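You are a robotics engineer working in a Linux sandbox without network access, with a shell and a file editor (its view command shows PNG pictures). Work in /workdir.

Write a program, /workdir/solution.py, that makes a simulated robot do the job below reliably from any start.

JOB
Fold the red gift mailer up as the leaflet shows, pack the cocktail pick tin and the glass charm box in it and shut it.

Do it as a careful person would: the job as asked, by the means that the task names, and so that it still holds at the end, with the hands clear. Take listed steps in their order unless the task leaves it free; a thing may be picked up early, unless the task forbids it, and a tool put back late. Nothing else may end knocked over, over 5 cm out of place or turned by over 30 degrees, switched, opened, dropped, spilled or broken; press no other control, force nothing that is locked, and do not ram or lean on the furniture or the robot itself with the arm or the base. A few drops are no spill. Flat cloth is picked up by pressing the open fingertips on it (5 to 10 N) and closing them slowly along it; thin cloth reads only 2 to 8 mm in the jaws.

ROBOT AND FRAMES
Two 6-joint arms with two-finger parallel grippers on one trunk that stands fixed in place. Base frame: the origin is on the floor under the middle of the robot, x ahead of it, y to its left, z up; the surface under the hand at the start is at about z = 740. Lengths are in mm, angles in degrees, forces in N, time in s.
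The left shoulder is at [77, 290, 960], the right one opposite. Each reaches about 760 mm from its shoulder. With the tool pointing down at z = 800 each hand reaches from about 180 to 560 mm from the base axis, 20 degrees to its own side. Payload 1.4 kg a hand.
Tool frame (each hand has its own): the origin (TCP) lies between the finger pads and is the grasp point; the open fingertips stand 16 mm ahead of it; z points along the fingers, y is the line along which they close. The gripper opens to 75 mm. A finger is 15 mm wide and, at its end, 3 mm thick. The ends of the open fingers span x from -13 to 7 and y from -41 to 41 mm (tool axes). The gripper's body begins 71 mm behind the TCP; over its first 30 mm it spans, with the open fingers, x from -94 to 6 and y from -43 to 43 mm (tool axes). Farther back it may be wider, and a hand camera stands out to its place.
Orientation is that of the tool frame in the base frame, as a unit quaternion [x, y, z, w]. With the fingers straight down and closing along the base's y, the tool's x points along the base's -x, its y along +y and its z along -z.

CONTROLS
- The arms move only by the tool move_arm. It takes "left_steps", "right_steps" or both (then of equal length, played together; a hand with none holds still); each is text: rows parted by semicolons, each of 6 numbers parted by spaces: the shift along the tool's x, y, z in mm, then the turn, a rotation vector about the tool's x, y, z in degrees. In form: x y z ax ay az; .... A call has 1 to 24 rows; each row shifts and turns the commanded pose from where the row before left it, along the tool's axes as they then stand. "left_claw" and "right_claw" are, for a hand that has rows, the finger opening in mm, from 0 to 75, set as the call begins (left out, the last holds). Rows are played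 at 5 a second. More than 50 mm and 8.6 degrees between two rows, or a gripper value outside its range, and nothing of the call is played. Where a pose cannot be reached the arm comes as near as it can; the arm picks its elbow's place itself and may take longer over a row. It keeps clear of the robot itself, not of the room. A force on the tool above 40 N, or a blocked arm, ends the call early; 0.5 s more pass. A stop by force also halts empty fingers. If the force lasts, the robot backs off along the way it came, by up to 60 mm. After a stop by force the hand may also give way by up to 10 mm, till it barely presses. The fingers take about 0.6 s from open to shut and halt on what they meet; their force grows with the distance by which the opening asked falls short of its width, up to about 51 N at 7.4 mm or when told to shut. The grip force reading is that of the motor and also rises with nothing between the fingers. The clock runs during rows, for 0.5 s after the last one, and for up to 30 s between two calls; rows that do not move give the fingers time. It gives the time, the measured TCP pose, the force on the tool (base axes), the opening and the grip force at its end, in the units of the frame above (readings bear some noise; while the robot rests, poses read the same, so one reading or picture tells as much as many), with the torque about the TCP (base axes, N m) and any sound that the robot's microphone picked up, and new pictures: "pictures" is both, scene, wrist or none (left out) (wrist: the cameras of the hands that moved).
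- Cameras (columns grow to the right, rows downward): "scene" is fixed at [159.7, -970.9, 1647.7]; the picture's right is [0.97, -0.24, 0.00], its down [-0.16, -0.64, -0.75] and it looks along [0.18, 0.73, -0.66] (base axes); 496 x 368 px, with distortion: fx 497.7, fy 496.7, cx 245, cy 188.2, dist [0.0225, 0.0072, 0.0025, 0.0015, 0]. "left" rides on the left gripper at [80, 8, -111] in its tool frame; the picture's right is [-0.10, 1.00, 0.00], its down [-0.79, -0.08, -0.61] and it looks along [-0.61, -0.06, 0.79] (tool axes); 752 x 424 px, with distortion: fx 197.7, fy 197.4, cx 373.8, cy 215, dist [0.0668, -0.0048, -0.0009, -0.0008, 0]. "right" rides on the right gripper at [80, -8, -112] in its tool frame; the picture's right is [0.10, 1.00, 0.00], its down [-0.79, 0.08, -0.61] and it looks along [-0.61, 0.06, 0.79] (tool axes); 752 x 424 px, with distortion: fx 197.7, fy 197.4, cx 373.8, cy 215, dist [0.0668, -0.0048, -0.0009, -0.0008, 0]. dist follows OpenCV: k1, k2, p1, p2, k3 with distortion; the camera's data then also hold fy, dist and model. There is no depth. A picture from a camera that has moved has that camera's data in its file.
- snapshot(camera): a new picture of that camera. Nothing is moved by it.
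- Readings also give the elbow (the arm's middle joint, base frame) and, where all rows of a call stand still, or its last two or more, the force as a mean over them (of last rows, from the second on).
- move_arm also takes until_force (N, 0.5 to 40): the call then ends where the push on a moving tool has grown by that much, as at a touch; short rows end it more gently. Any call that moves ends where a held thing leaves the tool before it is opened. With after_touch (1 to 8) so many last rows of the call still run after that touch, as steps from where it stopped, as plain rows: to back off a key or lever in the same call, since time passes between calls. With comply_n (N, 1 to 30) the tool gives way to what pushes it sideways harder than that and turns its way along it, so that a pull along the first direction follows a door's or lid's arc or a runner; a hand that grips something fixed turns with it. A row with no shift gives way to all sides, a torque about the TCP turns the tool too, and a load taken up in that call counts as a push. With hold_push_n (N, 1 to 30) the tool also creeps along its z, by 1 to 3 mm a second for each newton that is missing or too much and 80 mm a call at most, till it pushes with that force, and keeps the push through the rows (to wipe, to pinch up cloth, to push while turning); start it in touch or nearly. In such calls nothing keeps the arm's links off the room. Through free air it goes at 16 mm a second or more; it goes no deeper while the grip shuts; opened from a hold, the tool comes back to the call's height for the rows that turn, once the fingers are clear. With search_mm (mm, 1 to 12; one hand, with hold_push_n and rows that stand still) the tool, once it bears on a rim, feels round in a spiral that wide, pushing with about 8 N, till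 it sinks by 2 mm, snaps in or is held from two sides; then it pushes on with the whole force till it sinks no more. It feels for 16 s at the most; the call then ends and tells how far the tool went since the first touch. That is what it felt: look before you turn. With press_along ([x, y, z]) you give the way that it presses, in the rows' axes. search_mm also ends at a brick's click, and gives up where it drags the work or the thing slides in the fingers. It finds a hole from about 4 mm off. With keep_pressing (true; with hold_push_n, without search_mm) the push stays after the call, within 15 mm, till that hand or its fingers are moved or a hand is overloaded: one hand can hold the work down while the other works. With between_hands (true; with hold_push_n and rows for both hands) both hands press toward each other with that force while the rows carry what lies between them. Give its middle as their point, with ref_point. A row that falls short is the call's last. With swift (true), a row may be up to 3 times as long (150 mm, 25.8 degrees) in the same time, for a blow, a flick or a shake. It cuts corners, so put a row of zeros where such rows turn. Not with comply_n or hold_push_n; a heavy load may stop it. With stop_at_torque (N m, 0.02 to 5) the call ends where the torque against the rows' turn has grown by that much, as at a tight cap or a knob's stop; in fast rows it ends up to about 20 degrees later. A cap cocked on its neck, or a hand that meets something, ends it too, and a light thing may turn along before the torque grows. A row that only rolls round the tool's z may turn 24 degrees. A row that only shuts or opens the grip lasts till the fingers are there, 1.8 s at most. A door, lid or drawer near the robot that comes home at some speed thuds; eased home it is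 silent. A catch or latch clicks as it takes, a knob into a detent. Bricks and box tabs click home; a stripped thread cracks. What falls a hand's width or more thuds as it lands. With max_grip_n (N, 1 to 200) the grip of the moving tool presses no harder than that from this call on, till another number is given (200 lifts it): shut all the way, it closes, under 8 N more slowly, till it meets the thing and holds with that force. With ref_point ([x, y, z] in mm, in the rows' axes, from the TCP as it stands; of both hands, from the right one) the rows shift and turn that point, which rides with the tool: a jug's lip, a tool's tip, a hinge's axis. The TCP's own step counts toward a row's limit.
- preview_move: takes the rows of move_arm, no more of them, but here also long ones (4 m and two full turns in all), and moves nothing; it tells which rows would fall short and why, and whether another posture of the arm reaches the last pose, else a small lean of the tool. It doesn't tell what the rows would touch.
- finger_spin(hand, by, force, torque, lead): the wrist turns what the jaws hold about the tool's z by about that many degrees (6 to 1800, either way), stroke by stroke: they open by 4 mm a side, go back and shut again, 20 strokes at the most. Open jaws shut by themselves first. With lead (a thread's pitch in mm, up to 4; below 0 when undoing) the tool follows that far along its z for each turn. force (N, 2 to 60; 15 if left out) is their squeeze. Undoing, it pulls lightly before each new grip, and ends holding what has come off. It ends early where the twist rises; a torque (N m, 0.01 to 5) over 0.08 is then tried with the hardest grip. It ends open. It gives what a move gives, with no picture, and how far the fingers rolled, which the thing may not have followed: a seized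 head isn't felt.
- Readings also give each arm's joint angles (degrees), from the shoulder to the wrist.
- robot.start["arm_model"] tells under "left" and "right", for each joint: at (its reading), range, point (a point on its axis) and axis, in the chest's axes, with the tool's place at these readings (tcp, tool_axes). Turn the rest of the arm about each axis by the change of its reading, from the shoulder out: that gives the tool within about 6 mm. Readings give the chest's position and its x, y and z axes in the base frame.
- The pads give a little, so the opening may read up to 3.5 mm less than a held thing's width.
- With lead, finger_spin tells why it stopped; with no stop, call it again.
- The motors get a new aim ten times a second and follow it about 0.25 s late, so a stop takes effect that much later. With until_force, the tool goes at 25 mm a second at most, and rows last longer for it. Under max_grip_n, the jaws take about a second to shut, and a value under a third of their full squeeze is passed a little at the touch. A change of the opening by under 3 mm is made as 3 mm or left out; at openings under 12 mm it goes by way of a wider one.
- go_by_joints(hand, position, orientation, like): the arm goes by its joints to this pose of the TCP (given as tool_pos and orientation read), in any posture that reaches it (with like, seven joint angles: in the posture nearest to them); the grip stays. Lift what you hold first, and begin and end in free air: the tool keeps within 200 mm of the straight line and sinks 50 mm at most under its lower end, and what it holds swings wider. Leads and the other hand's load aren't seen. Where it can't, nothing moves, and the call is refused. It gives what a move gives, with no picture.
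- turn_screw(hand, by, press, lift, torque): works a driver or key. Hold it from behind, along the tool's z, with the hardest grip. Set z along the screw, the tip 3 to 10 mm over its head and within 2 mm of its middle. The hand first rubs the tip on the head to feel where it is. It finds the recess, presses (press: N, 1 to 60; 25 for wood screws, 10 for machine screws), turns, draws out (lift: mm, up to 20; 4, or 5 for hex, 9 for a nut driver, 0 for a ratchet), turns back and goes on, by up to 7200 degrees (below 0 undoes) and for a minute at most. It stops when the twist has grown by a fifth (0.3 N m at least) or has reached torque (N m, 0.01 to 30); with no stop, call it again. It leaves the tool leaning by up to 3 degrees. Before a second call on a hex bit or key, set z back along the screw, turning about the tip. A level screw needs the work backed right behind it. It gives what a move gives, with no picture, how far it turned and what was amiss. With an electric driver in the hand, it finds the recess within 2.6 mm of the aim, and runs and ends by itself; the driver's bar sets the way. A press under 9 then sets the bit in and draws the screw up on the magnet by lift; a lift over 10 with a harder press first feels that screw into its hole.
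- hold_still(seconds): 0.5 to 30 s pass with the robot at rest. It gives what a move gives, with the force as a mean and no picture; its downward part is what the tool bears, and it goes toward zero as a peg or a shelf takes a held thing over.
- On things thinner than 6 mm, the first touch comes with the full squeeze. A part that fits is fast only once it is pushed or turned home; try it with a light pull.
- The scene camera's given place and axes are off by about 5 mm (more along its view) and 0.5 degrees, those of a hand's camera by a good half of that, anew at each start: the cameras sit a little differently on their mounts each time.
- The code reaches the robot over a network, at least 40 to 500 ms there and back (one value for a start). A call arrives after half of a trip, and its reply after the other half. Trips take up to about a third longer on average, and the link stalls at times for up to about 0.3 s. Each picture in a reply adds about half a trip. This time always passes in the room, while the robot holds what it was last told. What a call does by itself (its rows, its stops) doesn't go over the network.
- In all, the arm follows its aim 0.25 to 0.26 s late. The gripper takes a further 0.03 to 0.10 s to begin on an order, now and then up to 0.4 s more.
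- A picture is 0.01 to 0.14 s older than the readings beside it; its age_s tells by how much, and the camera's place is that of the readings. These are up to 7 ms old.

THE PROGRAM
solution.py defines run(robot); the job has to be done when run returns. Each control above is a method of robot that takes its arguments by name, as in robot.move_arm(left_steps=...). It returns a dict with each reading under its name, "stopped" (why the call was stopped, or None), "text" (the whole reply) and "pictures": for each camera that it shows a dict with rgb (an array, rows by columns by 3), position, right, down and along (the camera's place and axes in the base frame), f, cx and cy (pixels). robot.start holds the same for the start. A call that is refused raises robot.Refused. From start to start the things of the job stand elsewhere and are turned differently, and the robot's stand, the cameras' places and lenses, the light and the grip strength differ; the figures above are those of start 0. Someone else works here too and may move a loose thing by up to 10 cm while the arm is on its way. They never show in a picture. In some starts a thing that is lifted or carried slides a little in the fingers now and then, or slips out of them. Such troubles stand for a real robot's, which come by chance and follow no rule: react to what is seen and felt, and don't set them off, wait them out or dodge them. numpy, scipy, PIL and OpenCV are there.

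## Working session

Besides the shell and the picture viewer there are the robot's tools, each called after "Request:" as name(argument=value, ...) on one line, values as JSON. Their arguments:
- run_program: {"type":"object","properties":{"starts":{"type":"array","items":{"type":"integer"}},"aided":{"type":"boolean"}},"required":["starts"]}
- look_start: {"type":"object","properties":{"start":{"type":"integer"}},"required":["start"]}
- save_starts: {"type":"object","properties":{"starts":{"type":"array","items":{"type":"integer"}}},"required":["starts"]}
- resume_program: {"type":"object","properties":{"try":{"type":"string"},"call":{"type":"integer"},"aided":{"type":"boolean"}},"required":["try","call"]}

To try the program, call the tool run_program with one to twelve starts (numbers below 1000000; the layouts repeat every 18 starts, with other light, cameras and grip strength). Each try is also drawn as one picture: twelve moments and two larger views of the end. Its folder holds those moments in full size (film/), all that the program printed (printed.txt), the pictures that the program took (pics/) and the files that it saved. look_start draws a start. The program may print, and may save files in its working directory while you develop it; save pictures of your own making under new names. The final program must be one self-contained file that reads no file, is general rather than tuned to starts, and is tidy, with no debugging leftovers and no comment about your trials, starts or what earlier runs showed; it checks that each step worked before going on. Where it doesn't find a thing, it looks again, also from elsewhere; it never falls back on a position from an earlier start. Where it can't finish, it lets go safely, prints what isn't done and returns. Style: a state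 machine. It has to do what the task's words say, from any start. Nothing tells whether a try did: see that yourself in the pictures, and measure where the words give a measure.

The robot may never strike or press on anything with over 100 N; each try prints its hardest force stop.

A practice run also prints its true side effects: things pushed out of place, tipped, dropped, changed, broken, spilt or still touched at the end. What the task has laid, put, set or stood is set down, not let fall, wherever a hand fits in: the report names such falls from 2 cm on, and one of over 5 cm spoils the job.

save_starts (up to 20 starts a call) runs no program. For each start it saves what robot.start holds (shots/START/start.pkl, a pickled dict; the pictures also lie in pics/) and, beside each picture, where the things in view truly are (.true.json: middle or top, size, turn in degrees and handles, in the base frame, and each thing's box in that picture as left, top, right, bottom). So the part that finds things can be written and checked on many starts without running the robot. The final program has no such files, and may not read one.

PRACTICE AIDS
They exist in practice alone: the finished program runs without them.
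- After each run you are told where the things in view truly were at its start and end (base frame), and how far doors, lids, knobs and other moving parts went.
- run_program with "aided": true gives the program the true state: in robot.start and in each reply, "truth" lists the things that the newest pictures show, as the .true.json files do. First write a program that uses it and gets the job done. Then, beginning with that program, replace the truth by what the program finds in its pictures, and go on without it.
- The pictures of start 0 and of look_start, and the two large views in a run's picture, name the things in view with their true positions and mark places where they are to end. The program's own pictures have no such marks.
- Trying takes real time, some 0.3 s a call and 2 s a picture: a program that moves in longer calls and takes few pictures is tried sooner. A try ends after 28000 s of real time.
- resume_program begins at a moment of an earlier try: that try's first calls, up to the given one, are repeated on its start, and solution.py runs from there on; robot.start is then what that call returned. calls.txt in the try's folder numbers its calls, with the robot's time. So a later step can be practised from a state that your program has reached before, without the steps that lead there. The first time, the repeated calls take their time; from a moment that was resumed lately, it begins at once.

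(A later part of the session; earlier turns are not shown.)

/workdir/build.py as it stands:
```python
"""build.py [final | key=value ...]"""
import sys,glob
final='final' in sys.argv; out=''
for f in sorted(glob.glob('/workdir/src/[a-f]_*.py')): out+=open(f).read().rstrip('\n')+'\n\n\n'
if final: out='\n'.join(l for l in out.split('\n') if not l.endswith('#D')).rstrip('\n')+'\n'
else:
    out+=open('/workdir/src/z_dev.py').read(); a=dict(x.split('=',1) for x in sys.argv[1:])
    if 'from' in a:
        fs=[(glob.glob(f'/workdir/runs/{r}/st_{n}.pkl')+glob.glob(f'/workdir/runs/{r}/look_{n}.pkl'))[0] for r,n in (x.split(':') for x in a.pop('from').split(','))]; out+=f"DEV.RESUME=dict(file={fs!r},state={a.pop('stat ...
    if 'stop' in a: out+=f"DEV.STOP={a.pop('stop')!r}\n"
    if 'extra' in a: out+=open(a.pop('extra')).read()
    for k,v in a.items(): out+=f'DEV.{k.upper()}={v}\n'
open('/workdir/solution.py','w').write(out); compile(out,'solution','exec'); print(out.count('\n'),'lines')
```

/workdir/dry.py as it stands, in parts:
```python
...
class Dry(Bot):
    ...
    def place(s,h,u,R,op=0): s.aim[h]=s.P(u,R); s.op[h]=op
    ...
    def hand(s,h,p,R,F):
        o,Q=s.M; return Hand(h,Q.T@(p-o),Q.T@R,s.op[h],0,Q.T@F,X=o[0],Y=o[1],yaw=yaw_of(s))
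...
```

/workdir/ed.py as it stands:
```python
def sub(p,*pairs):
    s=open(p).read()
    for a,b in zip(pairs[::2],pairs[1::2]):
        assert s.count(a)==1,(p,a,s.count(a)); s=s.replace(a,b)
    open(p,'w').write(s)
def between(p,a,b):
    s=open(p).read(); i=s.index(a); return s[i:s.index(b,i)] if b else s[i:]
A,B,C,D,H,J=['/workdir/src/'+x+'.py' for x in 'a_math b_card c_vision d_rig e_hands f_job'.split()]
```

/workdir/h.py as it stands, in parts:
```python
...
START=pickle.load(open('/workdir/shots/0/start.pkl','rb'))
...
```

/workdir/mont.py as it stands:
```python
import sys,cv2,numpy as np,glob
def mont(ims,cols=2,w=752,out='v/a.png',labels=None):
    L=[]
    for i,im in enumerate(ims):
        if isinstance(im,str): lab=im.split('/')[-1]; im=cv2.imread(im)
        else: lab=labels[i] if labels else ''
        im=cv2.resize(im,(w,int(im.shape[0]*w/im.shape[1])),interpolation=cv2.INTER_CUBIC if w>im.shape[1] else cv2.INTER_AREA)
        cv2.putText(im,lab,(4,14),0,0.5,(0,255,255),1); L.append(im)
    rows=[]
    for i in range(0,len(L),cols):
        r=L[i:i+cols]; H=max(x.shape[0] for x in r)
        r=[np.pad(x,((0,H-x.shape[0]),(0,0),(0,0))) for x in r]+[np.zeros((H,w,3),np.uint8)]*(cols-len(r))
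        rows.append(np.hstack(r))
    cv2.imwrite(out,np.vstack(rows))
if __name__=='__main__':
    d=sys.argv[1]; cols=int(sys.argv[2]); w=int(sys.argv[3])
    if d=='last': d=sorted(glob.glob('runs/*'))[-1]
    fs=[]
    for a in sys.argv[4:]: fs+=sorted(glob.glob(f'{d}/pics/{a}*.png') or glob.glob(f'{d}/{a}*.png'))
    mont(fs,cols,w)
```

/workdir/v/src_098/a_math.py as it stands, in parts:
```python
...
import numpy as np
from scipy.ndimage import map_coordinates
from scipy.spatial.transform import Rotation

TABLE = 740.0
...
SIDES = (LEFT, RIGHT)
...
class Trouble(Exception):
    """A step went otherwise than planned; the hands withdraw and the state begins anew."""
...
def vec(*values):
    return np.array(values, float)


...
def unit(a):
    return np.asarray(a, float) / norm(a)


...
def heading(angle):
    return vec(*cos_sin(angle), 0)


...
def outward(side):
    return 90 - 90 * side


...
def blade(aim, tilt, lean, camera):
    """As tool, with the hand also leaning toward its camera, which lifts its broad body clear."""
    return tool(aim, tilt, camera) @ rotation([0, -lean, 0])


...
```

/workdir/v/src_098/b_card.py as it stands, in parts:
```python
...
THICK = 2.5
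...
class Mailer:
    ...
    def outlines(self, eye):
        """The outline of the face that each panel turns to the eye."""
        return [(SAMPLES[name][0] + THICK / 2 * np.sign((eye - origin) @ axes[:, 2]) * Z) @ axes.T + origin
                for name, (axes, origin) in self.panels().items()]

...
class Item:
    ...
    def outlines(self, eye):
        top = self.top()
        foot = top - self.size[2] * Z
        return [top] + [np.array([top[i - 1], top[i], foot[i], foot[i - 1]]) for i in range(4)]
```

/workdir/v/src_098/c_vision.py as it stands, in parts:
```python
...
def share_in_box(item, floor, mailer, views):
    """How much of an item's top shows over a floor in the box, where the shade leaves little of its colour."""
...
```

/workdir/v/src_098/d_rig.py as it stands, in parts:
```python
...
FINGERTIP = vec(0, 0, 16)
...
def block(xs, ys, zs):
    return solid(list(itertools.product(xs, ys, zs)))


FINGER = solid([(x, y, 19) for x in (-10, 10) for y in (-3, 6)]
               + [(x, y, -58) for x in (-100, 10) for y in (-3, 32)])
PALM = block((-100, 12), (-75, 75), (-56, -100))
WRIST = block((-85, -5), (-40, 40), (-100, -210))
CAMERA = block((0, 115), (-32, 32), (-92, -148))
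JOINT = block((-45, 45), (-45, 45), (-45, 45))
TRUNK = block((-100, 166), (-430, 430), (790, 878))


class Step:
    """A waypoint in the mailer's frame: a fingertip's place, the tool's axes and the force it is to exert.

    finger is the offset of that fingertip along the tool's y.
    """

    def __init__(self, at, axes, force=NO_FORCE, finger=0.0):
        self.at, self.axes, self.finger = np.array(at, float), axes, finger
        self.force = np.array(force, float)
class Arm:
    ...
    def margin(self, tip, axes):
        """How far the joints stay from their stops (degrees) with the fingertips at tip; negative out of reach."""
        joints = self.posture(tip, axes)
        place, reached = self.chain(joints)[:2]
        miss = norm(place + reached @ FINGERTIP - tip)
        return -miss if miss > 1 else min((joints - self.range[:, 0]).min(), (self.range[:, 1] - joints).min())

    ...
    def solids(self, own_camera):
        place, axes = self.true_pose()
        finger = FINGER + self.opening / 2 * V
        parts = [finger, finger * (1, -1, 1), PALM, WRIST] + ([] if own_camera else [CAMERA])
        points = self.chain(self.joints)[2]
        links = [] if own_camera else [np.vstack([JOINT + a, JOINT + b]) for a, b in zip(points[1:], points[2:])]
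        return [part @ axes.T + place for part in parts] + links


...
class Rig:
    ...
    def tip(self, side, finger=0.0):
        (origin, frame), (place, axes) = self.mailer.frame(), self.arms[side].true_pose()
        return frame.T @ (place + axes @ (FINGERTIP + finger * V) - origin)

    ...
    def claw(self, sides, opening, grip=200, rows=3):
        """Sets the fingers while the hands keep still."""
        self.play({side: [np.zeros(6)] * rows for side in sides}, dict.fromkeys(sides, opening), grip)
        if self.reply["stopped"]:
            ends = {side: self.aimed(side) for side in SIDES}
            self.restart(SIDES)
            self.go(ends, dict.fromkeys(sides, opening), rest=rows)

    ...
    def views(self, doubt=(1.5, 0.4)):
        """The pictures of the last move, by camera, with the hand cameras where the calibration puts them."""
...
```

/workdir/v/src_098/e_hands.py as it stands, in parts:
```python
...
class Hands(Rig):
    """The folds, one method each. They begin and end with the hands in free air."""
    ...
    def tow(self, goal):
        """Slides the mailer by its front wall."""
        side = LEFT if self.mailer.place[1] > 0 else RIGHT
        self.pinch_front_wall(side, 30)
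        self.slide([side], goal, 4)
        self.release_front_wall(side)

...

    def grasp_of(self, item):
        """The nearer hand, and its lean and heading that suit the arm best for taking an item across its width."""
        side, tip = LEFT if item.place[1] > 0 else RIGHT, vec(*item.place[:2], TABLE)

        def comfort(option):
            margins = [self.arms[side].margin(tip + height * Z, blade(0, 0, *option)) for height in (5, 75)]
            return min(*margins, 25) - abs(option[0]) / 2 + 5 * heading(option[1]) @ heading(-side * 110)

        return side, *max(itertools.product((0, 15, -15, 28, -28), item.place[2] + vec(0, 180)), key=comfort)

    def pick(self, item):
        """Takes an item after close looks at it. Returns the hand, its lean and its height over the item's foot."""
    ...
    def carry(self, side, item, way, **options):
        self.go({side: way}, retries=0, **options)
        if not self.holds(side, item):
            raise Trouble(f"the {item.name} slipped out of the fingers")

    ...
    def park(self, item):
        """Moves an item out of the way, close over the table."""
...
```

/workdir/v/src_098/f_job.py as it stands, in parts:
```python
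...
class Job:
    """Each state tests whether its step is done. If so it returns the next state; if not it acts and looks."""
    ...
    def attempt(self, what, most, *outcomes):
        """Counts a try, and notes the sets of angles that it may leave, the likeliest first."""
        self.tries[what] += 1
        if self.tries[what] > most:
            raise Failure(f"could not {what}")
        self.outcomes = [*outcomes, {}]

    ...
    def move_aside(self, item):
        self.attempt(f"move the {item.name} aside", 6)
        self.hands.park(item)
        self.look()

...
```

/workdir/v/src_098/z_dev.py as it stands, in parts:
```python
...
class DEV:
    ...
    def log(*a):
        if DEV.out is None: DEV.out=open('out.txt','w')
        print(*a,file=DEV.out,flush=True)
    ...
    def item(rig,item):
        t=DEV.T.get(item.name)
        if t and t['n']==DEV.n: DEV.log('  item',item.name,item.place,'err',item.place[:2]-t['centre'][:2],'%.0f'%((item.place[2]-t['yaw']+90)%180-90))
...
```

```bash
cd /workdir && python3 - <<'E'
from ed import *
sub(A,'from scipy.ndimage import map_coordinates\n','from scipy.ndimage import map_coordinates\nfrom scipy.spatial import ConvexHull\n')
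sub(D,'''TRUNK = block((-100, 166), (-430, 430), (790, 878))
''','''TRUNK = block((-100, 166), (-430, 430), (790, 878))


def hand_solids(opening, camera=True):
    """A hand's solids in the tool's frame, with some room to spare."""
    finger = FINGER + opening / 2 * V
    return [finger, finger * (1, -1, 1), PALM, WRIST] + [CAMERA] * camera


OPEN_HAND = [ConvexHull(part).equations for part in hand_solids(75)]
''','''        finger = FINGER + self.opening / 2 * V
        parts = [finger, finger * (1, -1, 1), PALM, WRIST] + ([] if own_camera else [CAMERA])
''','','''for part in parts] + links''','''for part in hand_solids(self.opening, not own_camera)] + links''')
sub(H,'''    def grasp_of(self, item):
        """The nearer hand, and its lean and heading that suit the arm best for taking an item across its width."""
''','''    def room_around(self, item, lean, camera):
        """About how far the open hand keeps from the card on its way down to an item."""
        card = np.vstack(self.mailer.outlines(Z)) - vec(*item.place[:2], TABLE)
        points = np.vstack([card - height * Z for height in (5, 45, 85)]) @ blade(0, 0, lean, camera) + FINGERTIP
        return min((points @ faces[:, :3].T + faces[:, 3]).max(1).min() for faces in OPEN_HAND)

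    def grasp_of(self, item):
        """The nearer hand, and the lean and heading that suit it best for taking an item across its width."""
''','''            return min(*margins, 25) - abs(option[0]) / 2 + 5 * heading(option[1]) @ heading(-side * 110)
''','''            return (min(*margins, 25) + min(self.room_around(item, *option), 10) - abs(option[0]) / 2
                    + 5 * heading(option[1]) @ heading(-side * 110))
''')
E
cat > t47.py <<'E'
from h import *
import types
j=Job(types.SimpleNamespace(start=START)); H=j.hands; m=j.mailer; m.place=vec(400,0,-90)
m.angle.update(back=89,front=90)
for s in SIDES: m.angle.update({('outer',s):90,('rim',s):80,('inner',s):99,('front ear',s):90,('back ear',s):90})
it=j.items[1]
for x,y in ((390,-350),(390,-280),(390,-240),(390,-205),(390,-170),(390,-140),(440,-170),(340,-150),(290,0),(390,205)):
    o=[]
    for t in (90,60,120,0):
        it.place=vec(x,y,t); g=H.grasp_of(it); o.append('%4d %4d room %3.0f jm %3.0f'%(g[1],g[2],H.room_around(it,*g[1:]),H.arms[g[0]].margin(vec(x,y,745),blade(0,0,*g[1:]))))
    print(x,y,' | '.join(o))
it.place=vec(388,-205,85); print([(l,round(H.room_around(it,l,-95))) for l in (0,15,28)])
E
cat h.py | cut -c1-200 | head -12; python3 t47.py
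```

```text
"""offline harness for looks"""
import pickle,glob,sys,re,os,numpy as np,cv2
src=''
for f in sorted(glob.glob('/workdir/src/[a-f]_*.py')): src+=open(f).read()+'\n\n'
src+=open('/workdir/src/z_dev.py').read()
exec(compile(src,'sol','exec'))
START=pickle.load(open('/workdir/shots/0/start.pkl','rb'))
class Bot:
    start=START
    class Refused(Exception): pass
def load(path):
    d=pickle.load(open(path,'rb')); job=Job(Bot); DEV.restore(job,d); job.hands.reply=d['reply']; return job,d
390 -350    0  270 room  45 jm  27 |    0  240 room  45 jm  56 |    0  120 room 105 jm  54 |    0  180 room 117 jm  52
390 -280    0  270 room  19 jm  39 |    0  240 room  23 jm  55 |    0  120 room  53 jm  56 |    0  180 room  55 jm  53
390 -240    0  270 room   4 jm  46 |    0  240 room  17 jm  54 |    0  120 room  45 jm  54 |    0  180 room  27 jm  52
390 -205   28  270 room  10 jm  37 |   15  240 room  12 jm  55 |    0  120 room  18 jm  49 |    0  180 room  -4 jm  51
390 -170    0  270 room  -8 jm  53 |   28  240 room   6 jm  46 |    0  120 room   1 jm  43 |   28  180 room   2 jm  42
390 -140    0  270 room -14 jm  51 |    0  240 room -21 jm  48 |    0  300 room -14 jm  31 |   15  180 room -13 jm  60
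440 -170    0  270 room -22 jm  46 |   28  240 room -10 jm  59 |    0  120 room   1 jm  45 |    0  180 room -21 jm  42
340 -150   15  270 room   5 jm  50 |   15  240 room   5 jm  47 |    0  120 room  12 jm  38 |    0  180 room  -7 jm  55
290 0    0  270 room -12 jm  47 |    0  240 room -14 jm  45 |    0  300 room  -5 jm  49 |   28  180 room  18 jm  56
390 205   28   90 room  10 jm  37 |    0  240 room  18 jm  49 |   15  120 room  12 jm  55 |    0  180 room  -4 jm  51
[(0, -13), (15, -1), (28, 12)]
```

```bash
cd /workdir && python3 - <<'E'
from ed import *
sub(J,'''        self.attempt(f"move the {item.name} aside", 6)
        self.hands.park(item)
''','''        """Parks an item, or first takes the mailer away from it if there is no room for the hand."""
        self.attempt(f"move the {item.name} aside", 6)
        if self.locked and self.hands.room_around(item, *self.hands.grasp_of(item)[1:]) < 0:
            self.hands.tow(self.mailer.place + (30, 70, 0) * unit((self.mailer.place - item.place) * (1, 1, 0)))
        else:
            self.hands.park(item)
''')
E
cat > x3.py <<'E'
_stow=Hands.stow
DEV.dropped=[]
def stow(self,item,v,floor):
    if item.colour in DEV.dropped or item.colour not in DEV.DROP: return _stow(self,item,v,floor)
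    DEV.dropped.append(item.colour); u=DEV.DROP[item.colour]
    side, lean, height = self.pick(item)
    axes = blade(90, 12, lean, outward(side))
    self.carry(side, item, [Step(self.tip(side) + 22 * Z, self.axes(side)), Step((side * 210, -10, 34), axes)], stride=25)
    self.carry(side, item, [Step(at, axes) for at in ((side * 185, -10, 98), (side*u, -10+(v-6)*(1-u/185), 98))], stride=25)
    self.claw([side],min(75,item.size[1]+12)); self.load=None
    raise Trouble('dev drop')
Hands.stow=stow
_after=DEV.after
def after(job,seen):
    for it in job.items:
        t=DEV.T.get(it.name)
        if t and t['n']==DEV.n: DEV.log('  true',it.name,vec(*t['centre']),t.get('yaw'),t.get('tilt'),'share %.2f'%share_in_box(it,THICK+sum(o.size[2] for o in job.packed if o is not it),job.mailer,job.hands.views().values()))
    return _after(job,seen)
DEV.after=staticmethod(after)
E
python3 build.py from=099_start2019:339 extra=x3.py stop=tuck_wings 'drop={"green":78,"blue":125}'
```

```text
2063 lines
```

Request:
resume_program(try="099_start2019", call=339, aided=true)

```text
start 2019: the program ran to its end; ended at 846 s after 64 calls; force stops 0; side effects: pick tin was dropped, not set down; cocktail pick tin was let fall 6 cm into its place; picture: runs/100_start2019/film.png
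truly, at the start (base frame, mm): red gift mailer middle [371.0, 92.0, 741.0], turned -125.0 degrees; cocktail pick tin middle [424.0, 456.0, 749.0], turned -92.0 degrees; red gift mailer inside top [374.0, 89.0, 743.0], turned -125.0 degrees; glass charm box middle [438.0, -262.0, 750.0], turned -17.0 degrees; red gift mailer right back ear middle [376.0, -52.0, 741.0], turned to 0.0 degrees (shut 90.0, open 0.0); red gift mailer right inner wall middle [260.0, -67.0, 741.0], turned to 0.0 degrees (shut 90.0, open 0.0); red gift mailer right wall top middle [280.0, -39.0, 741.0], turned to 0.0 degrees (shut 90.0, open 0.0); red gift mailer right outer wall middle [300.0, -11.0, 741.0], turned to -0.0 degrees (shut 90.0, open 0.0); red gift mailer right lid wing middle [454.0, -95.0, 741.0], turned to 0.0 degrees (shut 90.0, open 0.0); red gift mailer right front ear middle [234.0, 47.0, 741.0], turned to -0.0 degrees (shut 90.0, open 0.0); red gift mailer back wall middle [443.0, 41.0, 741.0], turned to -0.0 degrees (shut 90.0, open 0.0); red gift mailer lid middle [514.0, -8.0, 741.0], turned to -0.0 degrees (shut 90.0, open 0.0); red gift mailer front wall middle [299.0, 142.0, 741.0], turned to 0.0 degrees (shut 90.0, open 0.0); red gift mailer tuck flap middle [582.0, -56.0, 741.0], turned to -0.0 degrees (shut 90.0, open 0.0); red gift mailer left back ear middle [508.0, 136.0, 741.0], turned to 0.0 degrees (shut 90.0, open 0.0); red gift mailer left lid wing middle [575.0, 78.0, 741.0], turned to 0.0 degrees (shut 90.0, open 0.0)
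truly, at the end (base frame, mm): red gift mailer middle [407.0, 16.0, 741.0], turned -90.0 degrees; cocktail pick tin middle [410.0, 50.0, 782.0], turned 90.0 degrees; glass charm box middle [409.0, 3.0, 775.0], turned 93.0 degrees; red gift mailer left lid wing middle [468.0, 121.0, 860.0], turned to -1.1 degrees (shut 90.0, open 0.0); red gift mailer right lid wing middle [465.0, -89.0, 860.0], turned to 1.3 degrees (shut 90.0, open 0.0); red gift mailer left wall top middle [408.0, 107.0, 805.0], turned to 79.9 degrees (shut 90.0, open 0.0); red gift mailer right wall top middle [407.0, -74.0, 805.0], turned to 81.5 degrees (shut 90.0, open 0.0); red gift mailer left outer wall middle [408.0, 110.0, 773.0], turned to 89.6 degrees (shut 90.0, open 0.0); red gift mailer left inner wall middle [408.0, 103.0, 775.0], turned to 99.3 degrees (shut 90.0, open 0.0); red gift mailer right outer wall middle [407.0, -77.0, 773.0], turned to 89.6 degrees (shut 90.0, open 0.0); red gift mailer right inner wall middle [407.0, -70.0, 775.0], turned to 97.8 degrees (shut 90.0, open 0.0); red gift mailer tuck flap middle [469.0, 16.0, 942.0], turned to -0.0 degrees (shut 90.0, open 0.0); red gift mailer lid middle [466.0, 16.0, 859.0], turned to -0.9 degrees (shut 90.0, open 0.0); red gift mailer front wall middle [351.0, 17.0, 773.0], turned to 89.3 degrees (shut 90.0, open 0.0); red gift mailer back wall middle [464.0, 16.0, 773.0], turned to 89.3 degrees (shut 90.0, open 0.0); mailer leaflet middle [778.0, -59.0, 873.0], turned -95.0 degrees
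truly, parts that move: red gift mailer right back ear turns from 90 (shut) to 0 (open) degrees: 0 at the start, -19.4 to 154.9 on the way, 89.5 at the end; red gift mailer right inner wall turns from 90 (shut) to 0 (open) degrees: 0 at the start, -0.1 to 103.8 on the way, 97.8 at the end; red gift mailer right wall top turns from 90 (shut) to 0 (open) degrees: 0 at the start, -0.4 to 98.9 on the way, 81.5 at the end; red gift mailer right outer wall turns from 90 (shut) to 0 (open) degrees: -0 at the start, -1.1 to 90.4 on the way, 89.6 at the end; red gift mailer right lid wing turns from 90 (shut) to 0 (open) degrees: 0 at the start, 0 to 7 on the way, 1.3 at the end; red gift mailer right front ear turns from 90 (shut) to 0 (open) degrees: -0 at the start, -15.8 to 149.5 on the way, 89.5 at the end; red gift mailer back wall turns from 90 (shut) to 0 (open) degrees: -0 at the start, -0 to 144.8 on the way, 89.3 at the end; red gift mailer lid turns from 90 (shut) to 0 (open) degrees: -0 at the start, -2.1 to 14.5 on the way, -0.9 at the end
pack: dev drop
pack: stopped in row 7 (right hand): the held thing left the tool; the commanded pose is now the measured one
Not done: dev stop (state tuck_wings; the steps after it are not done either).
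```

```bash
cd /workdir && grep -E "===|true|>>|item|stays" runs/100_start2019/out.txt | cut -c1-110; python3 - <<'E'
import glob
from mont import mont
f=sorted(glob.glob('runs/100_start2019/pics/*.png')); sc=[x for x in f if 'scene' in x]
a=sc[0] if int(sc[0].split('/')[-1][:3])>5 else sc[1]
mont([a.replace('scene',c) for c in('scene','left','right')]+[sc[-1].replace('scene',c) for c in('scene','left','right')],3,500)
E
```

```text
=== 339 pack t=724 real=0 [399.2   1.3 -90.7] fw=89 bw=89 lfe=90 lbe=90 low=90 lwt=80 liw=100 rfe=90 rbe=90 ro
340 stays_put:1368 L(-443 24 88)e(-3 0 3)o75 fw=89 bw=89 low=90 lwt=80 liw=100 row=90 rwt=82 riw=98 M(-11 5 y2
  item cocktail pick tin [426. 444. -91.] err [  2. -12.] 1
341 stays_put:1368 L(-446 21 42)e(-3 -1 2)o75 M(-11 5 y2)
  item cocktail pick tin [426.  442.5 -97. ] err [  2.  -13.5] -5
  true cocktail pick tin [406.  46. 782.] 91.0 33 share 1.27
  true glass charm box [ 407. -341.  750.] 90.0 0 share 0.00
=== 355 pack t=757 real=31 [399.1   1.5 -90.6] fw=89 bw=89 lfe=90 lbe=90 low=90 lwt=80 liw=99 rfe=90 rbe=90 ro
=== 355 pack t=757 real=31 [399.1   1.5 -90.6] fw=89 bw=89 lfe=90 lbe=90 low=90 lwt=80 liw=99 rfe=90 rbe=90 ro
356 stays_put:1368 R(347 -1 85)e(-1 1 0)o75 M(-11 5 y2)
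  item glass charm box [ 394.  -350.5   87. ] err [-13.   -9.5] -3
357 stays_put:1368 R(354 -1 39)e(2 0 -1)o75 M(-11 5 y2)
  item glass charm box [ 394. -354.   87.] err [-13. -13.] -3
364 carry:1400<stow:2051 R(207 -12 34)e(-3 -2 0)o22 M(-11 5 y2) >> ['stopped in row 7 (right hand): the held t
  true cocktail pick tin [406.  46. 782.] 91.0 33 share 1.30
  true glass charm box [ 394. -195.  750.] 86.0 0 share 0.00
=== 368 pack t=784 real=55 [399.2   1.1 -90.7] fw=89 bw=89 lfe=90 lbe=90 low=90 lwt=80 liw=99 rfe=90 rbe=90 ro
369 stays_put:1368 R(206 -14 85)e(-3 -1 0)o75 lfe=90 M(-11 5 y2)
  item glass charm box [ 385. -205.   87.] err [ -9. -10.] 1
370 stays_put:1368 R(205 -13 39)e(-2 -1 -1)o75 M(-11 5 y2)
  item glass charm box [ 383.5 -208.5   83. ] err [-10.5 -13.5] -3
  true cocktail pick tin [406.  46. 782.] 91.0 33 share 1.32
  true glass charm box [ 411. -337.  750.] 93.0 0 share 0.00
=== 384 pack t=810 real=82 [399.5   1.4 -90.7] fw=89 bw=89 lfe=90 lbe=90 low=90 lwt=80 liw=99 rfe=90 rbe=90 ro
385 stays_put:1368 R(341 2 85)e(-4 -1 0)o75 M(-11 4 y2)
  item glass charm box [ 399.5 -346.    91. ] err [-11.5  -9. ] -2
386 stays_put:1368 R(347 5 40)e(0 1 0)o75 M(-11 4 y2)
  item glass charm box [ 398.  -349.5   95. ] err [-13.  -12.5] 2
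  true cocktail pick tin [410.  50. 782.] 90.0 33 share 1.02
  true glass charm box [409.   3. 775.] 93.0 33 share 1.60
=== 400 pack t=842 real=121 [402.7   5.6 -91.9] fw=89 bw=89 lfe=90 lbe=90 low=90 lwt=80 liw=99 rfe=90 rbe=90 r
=== 400 pack t=842 real=121 [402.7   5.6 -91.9] fw=89 bw=89 lfe=90 lbe=90 low=90 lwt=80 liw=99 rfe=90 rbe=90 r
=== 400 tuck_wings t=842 real=121 [402.7   5.6 -91.9] fw=89 bw=89 lfe=90 lbe=90 low=90 lwt=80 liw=99 rfe=90 rb
```

View /workdir/v/a.png

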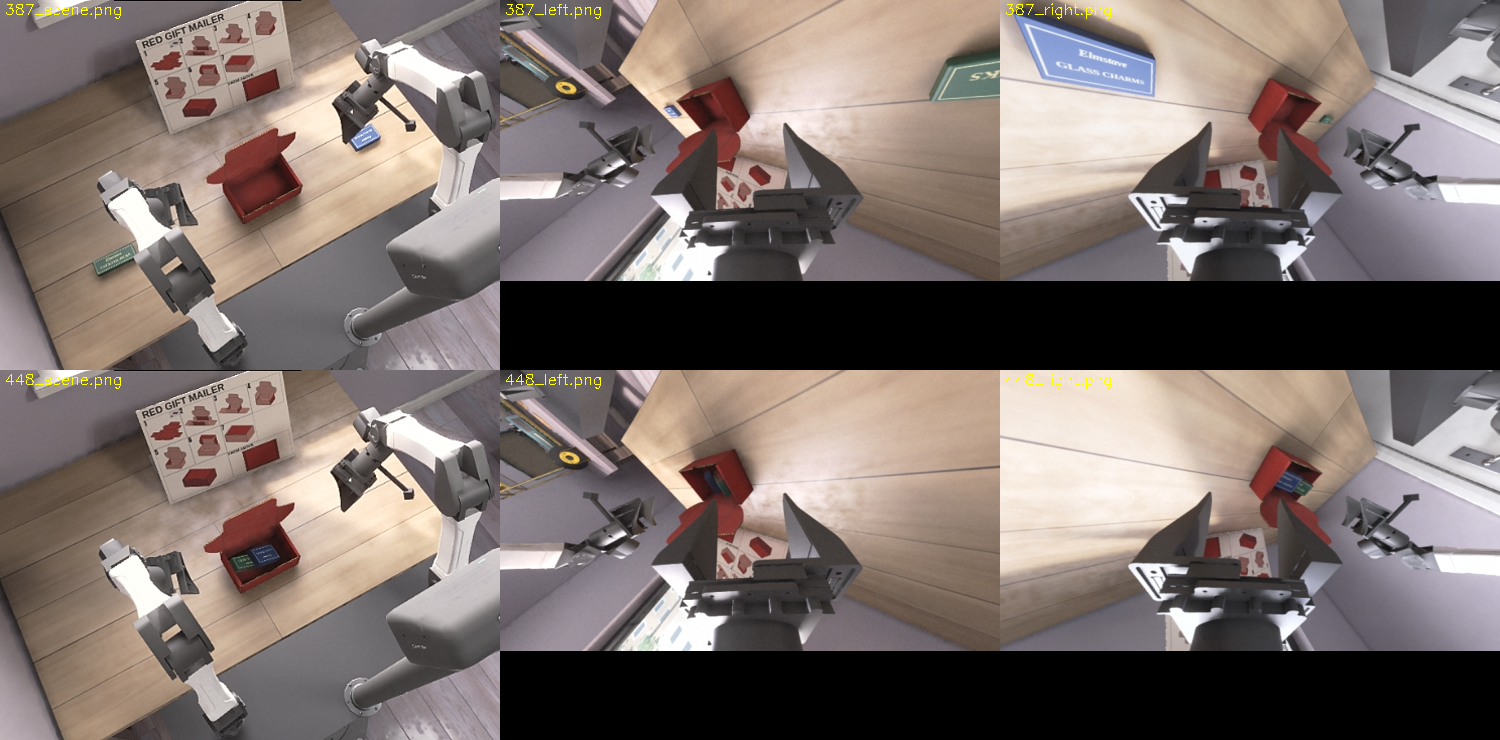

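```bash
cd /workdir && ls src v | head -80 && wc -l src/*.py && diff -r src v/src_098 | head -200
```

```text
src:
a_math.py
b_card.py
c_vision.py
d_rig.py
e_hands.py
f_job.py
z_dev.py

v:
a.png
closeups.pkl
dec.png
final_098.py
itemcol.pkl
o1.txt
o2.txt
s0.png
scenes0.png
scenes1.png
src_087
src_098
    94 src/a_math.py
   134 src/b_card.py
   263 src/c_vision.py
   405 src/d_rig.py
   712 src/e_hands.py
   339 src/f_job.py
    88 src/z_dev.py
  2035 total
diff -r src/a_math.py v/src_098/a_math.py
16d15
< from scipy.spatial import ConvexHull
diff -r src/d_rig.py v/src_098/d_rig.py
29,37d28
< def hand_solids(opening, camera=True):
<     """A hand's solids in the tool's frame, with some room to spare."""
<     finger = FINGER + opening / 2 * V
<     return [finger, finger * (1, -1, 1), PALM, WRIST] + [CAMERA] * camera
< 
< 
< OPEN_HAND = [ConvexHull(part).equations for part in hand_solids(75)]
< 
< 
190a182,183
>         finger = FINGER + self.opening / 2 * V
>         parts = [finger, finger * (1, -1, 1), PALM, WRIST] + ([] if own_camera else [CAMERA])
193c186
<         return [part @ axes.T + place for part in hand_solids(self.opening, not own_camera)] + links
---
>         return [part @ axes.T + place for part in parts] + links
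diff -r src/e_hands.py v/src_098/e_hands.py
446,451d445
<     def room_around(self, item, lean, camera):
<         """About how far the open hand keeps from the card on its way down to an item."""
<         card = np.vstack(self.mailer.outlines(Z)) - vec(*item.place[:2], TABLE)
<         points = np.vstack([card - height * Z for height in (5, 45, 85)]) @ blade(0, 0, lean, camera) + FINGERTIP
<         return min((points @ faces[:, :3].T + faces[:, 3]).max(1).min() for faces in OPEN_HAND)
< 
453c447
<         """The nearer hand, and the lean and heading that suit it best for taking an item across its width."""
---
>         """The nearer hand, and its lean and heading that suit the arm best for taking an item across its width."""
458,459c452
<             return (min(*margins, 25) + min(self.room_around(item, *option), 10) - abs(option[0]) / 2
<                     + 5 * heading(option[1]) @ heading(-side * 110))
---
>             return min(*margins, 25) - abs(option[0]) / 2 + 5 * heading(option[1]) @ heading(-side * 110)
diff -r src/f_job.py v/src_098/f_job.py
104d103
<         """Parks an item, or first takes the mailer away from it if there is no room for the hand."""
106,109c105
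<         if self.locked and self.hands.room_around(item, *self.hands.grasp_of(item)[1:]) < 0:
<             self.hands.tow(self.mailer.place + (30, 70, 0) * unit((self.mailer.place - item.place) * (1, 1, 0)))
<         else:
<             self.hands.park(item)
---
>         self.hands.park(item)
```

```bash
cd /workdir && cp v/final_098.py solution.py && cat src/f_job.py
```

```text
# ------------------------------------------------------- the state machine

OTHER_VIEWS = (45, -40, 70)


def side_wall(side, outer, rim, inner):
    return {("outer", side): outer, ("rim", side): rim, ("inner", side): inner}


class Job:
    """Each state tests whether its step is done. If so it returns the next state; if not it acts and looks."""

    def __init__(self, robot):
        self.mailer = Mailer()
        self.angle = self.mailer.angle
        self.hands = Hands(robot, self.mailer)
        self.items = [Item("cocktail pick tin", "green", (115, 42, 18)), Item("glass charm box", "blue", (85, 52, 20))]
        self.packed, self.locked, self.pressed_home = [], [], False
        self.tries = collections.Counter()
        self.outcomes = [{}]

    def run(self):
        state = self.find_blank
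        state = DEV.begin(self, state)  #D
        try:
            while state:
                DEV.enter(self, state)  #D
                try:
                    state = state()
                except Trouble as trouble:
                    print(f"{state.__name__}: {trouble}")
                    self.recover()
        except Failure as failure:
            print(f"Not done: {failure} (state {state.__name__}; the steps after it are not done either).")
            self.clear_hands()
        else:
            print("The mailer is folded, packed and shut.")

    def attempt(self, what, most, *outcomes):
        """Counts a try, and notes the sets of angles that it may leave, the likeliest first."""
        self.tries[what] += 1
        if self.tries[what] > most:
            raise Failure(f"could not {what}")
        self.outcomes = [*outcomes, {}]

    def clear_hands(self):
        for _ in range(3):
            try:
                return self.hands.withdraw()
            except Trouble as trouble:
                print(f"withdrawing: {trouble}")

    def recover(self):
        outcomes = self.outcomes[:-1]
        while True:
            self.attempt("get on after repeated troubles", 12)
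            self.outcomes += outcomes
            self.clear_hands()
            try:
                return self.look()
            except Trouble as trouble:
                print(f"looking: {trouble}")

    # ---- seeing

    def look(self):
        """Finds the mailer's place and folds anew, from other places if need be, and the loose items."""
        self.angle["base"] = 0.0
        for shift in (0, *OTHER_VIEWS):
            self.hands.stand_by(shift)
            views = list(self.hands.views().values())
            DEV.before(self)  #D
            seen = find_mailer(self.mailer, views, self.outcomes) > 0.6
            seen = DEV.after(self, seen)  #D
            if seen:
                break
        else:
            raise Failure("the mailer is not to be seen")
        self.outcomes = [{}]
        for item in self.loose_items():
            item.seen = find_item(item, views, 600)

    def glance(self, creases=()):
        """Corrects the belief by the pictures of the last move, with the hands still at work."""
        DEV.before(self)  #D
        refine(self.mailer, list(self.hands.views((3, 1.5)).values()), creases, (10, 6, 4, 3), 5)
        DEV.after(self, True)  #D

    def locate(self, item):
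        """Makes sure that an item is in view, looking from other places if it is not."""
        for shift in OTHER_VIEWS:
            if not item.seen:
                self.hands.stand_by(shift)
                item.seen = find_item(item, list(self.hands.views().values()), 600)
        if not item.seen:
            raise Failure(f"the {item.name} is not to be seen")

    # ---- making room

    def loose_items(self):
        return [item for item in self.items if item not in self.packed]

    def move_aside(self, item):
        """Parks an item, or first takes the mailer away from it if there is no room for the hand."""
        self.attempt(f"move the {item.name} aside", 6)
        if self.locked and self.hands.room_around(item, *self.hands.grasp_of(item)[1:]) < 0:
            self.hands.tow(self.mailer.place + (30, 70, 0) * unit((self.mailer.place - item.place) * (1, 1, 0)))
        else:
            self.hands.park(item)
        self.look()

    def make_ready(self, x, slack):
        """Clears the work place and brings the mailer to it, square and x from the robot. Tells if it acted."""
        for item in self.loose_items():
            if item.seen and abs(item.top()[:, 1]).min() < 270:
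                self.move_aside(item)
                return True
        goal = vec(x, 0, -90)
        if (abs(self.mailer.place - goal) < slack).all():
            return False
        self.attempt("bring the mailer to its place", 14)
        if self.wings_tucked():
            self.hands.shove(goal)
        elif max(self.angle["outer", side] for side in SIDES) > 10:
            self.hands.tow(goal)
        else:
            self.hands.drag(goal)
        self.look()
        return True

    # ---- the states, in the leaflet's order

    def find_blank(self):
        """Finds the blank in the scene picture and takes it as the mark for all three cameras."""
        self.attempt("find the blank", 4)
        if self.tries["find the blank"] > 1:
            self.hands.stand_by(OTHER_VIEWS[self.tries["find the blank"] - 2])
        views = self.hands.views()
        search(self.mailer, list(views.values()), "red", 300, range(-180, 180, 8), 6, 300)
        scene = views["scene"]
        scene.doubt = np.repeat((6, 0.5), 3)
        if refine(self.mailer, [scene], reaches=(10, 6, 4, 3), place_doubt=50)[0] < 0.7:
            return self.find_blank
        self.hands.scene = scene.axes, scene.eye
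        self.hands.sight_both()
        self.hands.stand_by()
        if self.hands.blank_unmoved():
            self.hands.sight_both()
        self.hands.calibrate()
        self.look()
        for item in self.items:
            self.locate(item)
        return self.calibrate

    def calibrate(self):
        if self.make_ready(278, (10, 20, 5)):
            return self.calibrate
        self.attempt("calibrate the arms", 3)
        earlier, place = list(self.hands.sightings), self.mailer.place
        for side in SIDES:
            self.hands.tour(side)
        self.look()
        if (abs(self.mailer.place - place) > (4, 4, 1.2)).any():
            self.hands.sightings = earlier
            return self.calibrate
        self.mailer.place = place
        self.hands.sight_both()
        self.hands.calibrate()
        self.look()
        return self.lift_back_wall

    def lift_back_wall(self):
        if self.angle["back"] > 15:
            return self.crease_back_wall
        if not self.make_ready(278, (14, 25, 6)):
            self.attempt("lift the back wall", 6, {"back": 30})
            self.hands.flick_up_lid()
            self.look()
        return self.lift_back_wall

    def crease_back_wall(self):
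        tries = self.tries["stand the back wall up"]
        if self.angle["back"] > (86, 86, 83, 75)[tries]:
            return self.lift_front_wall
        if not self.make_ready(350, (14, 25, 6)):
            self.attempt("stand the back wall up", 3, {"back": 85}, {"back": 60})
            self.hands.crease_back_wall(147 + 3 * tries)
            self.look()
        return self.crease_back_wall

    def lift_front_wall(self):
        if self.angle["front"] > 28:
            return self.crease_front_wall
        if not self.make_ready(392, (16, 25, 6)):
            self.attempt("lift the front wall", 4, {"front": 45, "back": 68}, {"back": 68})
            self.hands.rock_back()
            self.angle.update(base=25, back=70)
            self.glance(["base", "back"])
            self.hands.raise_front_wall()
            self.look()
        return self.lift_front_wall

    def crease_front_wall(self):
        if self.angle["front"] > 75:
            return self.fold_ears
        if not self.make_ready(395, (25, 35, 9)):
            self.attempt("stand the front wall up", 3, {"front": 85})
            self.hands.crease_front_wall()
            self.look()
        return self.crease_front_wall

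    def fold_ears(self):
        flat = [(ear, side) for ear in ("back ear", "front ear") for side in (RIGHT, LEFT)
                if self.angle[ear, side] < 60]
        if not flat:
            return self.lift_outer_walls
        if not self.make_ready(395, (25, 35, 9)):
            ear, side = flat[0]
            self.attempt(f"fold the {NAME[side]} {ear} in", 3, {flat[0]: 88})
            if ear == "back ear":
                self.hands.fold_back_ear(side)
            else:
                self.hands.fold_front_ear(side)
            self.look()
        return self.fold_ears

    def lift_outer_walls(self):
        flat = [side for side in (RIGHT, LEFT) if self.angle["outer", side] < 13]
        if not flat:
            return self.lock_side_walls
        if not self.make_ready(400, (28, 40, 10)):
            side = flat[0]
            self.attempt(f"lift the {NAME[side]} outer wall", 4, {("outer", side): 22})
            self.hands.reach_under_side(side)
            self.hands.crease_outer_wall(side)
            self.look()
        return self.lift_outer_walls

    def lock_side_walls(self):
        loose = [side for side in (RIGHT, LEFT) if side not in self.locked]
        if not loose:
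            return self.pack
        side = loose[0]
        presses = f"lock the {NAME[side]} inner wall"
        if self.angle["outer", side] > 78 and self.hands.clicks + self.tries[presses] >= 2:
            self.locked.append(side)
            self.hands.clicks = 0
            return self.lock_side_walls
        if self.angle["outer", side] < 13:
            return self.lift_outer_walls
        if self.make_ready(400, (28, 40, 10)):
            return self.lock_side_walls
        outcomes = ({**side_wall(side, 90, 80, 99), "back": 87, "front": 90},
                    side_wall(side, 50, 38, 66), side_wall(side, 45, 5, 5))
        if self.angle["outer", side] <= 78:
            self.attempt(f"roll the {NAME[side]} inner wall in", 4, *outcomes)
            self.hands.clicks = self.tries[presses] = 0
            self.hands.hold_by_front_wall(-side, self.hands.pinch_front_wall(-side))
            self.hands.push_back_wall(side, (108, 86, 104) if self.locked else (56, 70, 82, 93, 78))
            self.hands.take_pictures()
            self.angle.update(back=86, front=90)
            self.glance(["back"])
            if self.angle["rim", side] + self.angle["inner", side] > 50:
                self.hands.roll_curled_wall(side)
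            else:
                self.hands.roll_inner_wall(side)
            self.hands.seat_inner_wall(side)
            self.hands.release_front_wall(-side)
        else:
            self.attempt(presses, 2, *outcomes)
            self.hands.press_rim(side)
        self.look()
        return self.lock_side_walls

    def pack(self):
        if not self.loose_items():
            return self.tuck_wings
        item, floor = self.loose_items()[0], THICK + sum(other.size[2] for other in self.packed)
        if share_in_box(item, floor, self.mailer, self.hands.views().values()) > 0.55:
            self.packed.append(item)
            return self.pack
        self.locate(item)
        if self.hands.grasp_of(item)[1] and self.tries[f"move the {item.name} aside"] < 4:
            self.move_aside(item)
        elif not self.make_ready(400, (28, 40, 10)):
            self.attempt(f"pack the {item.name}", 5)
            self.hands.stow(item, 12 - 4 * len(self.packed), floor)
            self.look()
        return self.pack

    def wings_tucked(self):
        return self.angle["lid"] > 20 and min(self.angle["wing", side] for side in SIDES) > 70

    def tuck_wings(self):
        if self.wings_tucked():
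            return self.shut_lid
        if self.make_ready(400, (22, 30, 6)):
            return self.tuck_wings
        if self.angle["flap"] < 7:
            self.attempt("bend the tuck flap", 3, {"flap": 14})
            self.hands.crack_flap()
        else:
            self.attempt("tuck the wings in", 4, {"lid": 49, "flap": 20, ("wing", LEFT): 88, ("wing", RIGHT): 88},
                         {"lid": 10, ("wing", LEFT): 43, ("wing", RIGHT): 43})
            self.hands.tuck_wings()
        self.look()
        return self.tuck_wings

    def shut_lid(self):
        lid, flap = self.angle["lid"], self.angle["flap"]
        if lid > 79 and self.pressed_home:
            return None
        if not self.wings_tucked():
            return self.tuck_wings
        self.pressed_home = False
        flap_inside = lid > 61 and lid + flap > 160
        just_curled = self.tries["curl the flap"] > self.tries["shut the lid"]
        if not flap_inside and self.make_ready(395, (28, 35, 6)):
            return self.shut_lid
        shut, sprung = {"lid": 91, "flap": 88}, {"lid": 22, "flap": 60, ("wing", LEFT): 45, ("wing", RIGHT): 45}
        if flap_inside:
            self.attempt("press the lid home", 4, shut)
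            self.pressed_home = self.hands.push_lid_home(lid, approach=True)
        elif lid < 40:
            self.attempt("lower the lid", 3, {"lid": 48}, sprung)
            self.hands.lower_lid(lid, approach=True)
        elif flap < 38 or lid > (61 if just_curled else 55):
            self.attempt("curl the flap", 7, {"lid": 47, "flap": 50}, {"lid": 30, "flap": 55}, sprung)
            self.hands.curl_flap()
        else:
            self.attempt("shut the lid", 5, shut, {"lid": 69, "flap": 42}, {"lid": 48, "flap": 60},
                         {"lid": 74, "flap": 102}, {"lid": 28, "flap": 62}, sprung)
            self.pressed_home = self.hands.tuck_flap()
        self.look()
        return self.shut_lid


def run(robot):
    Job(robot).run()
```

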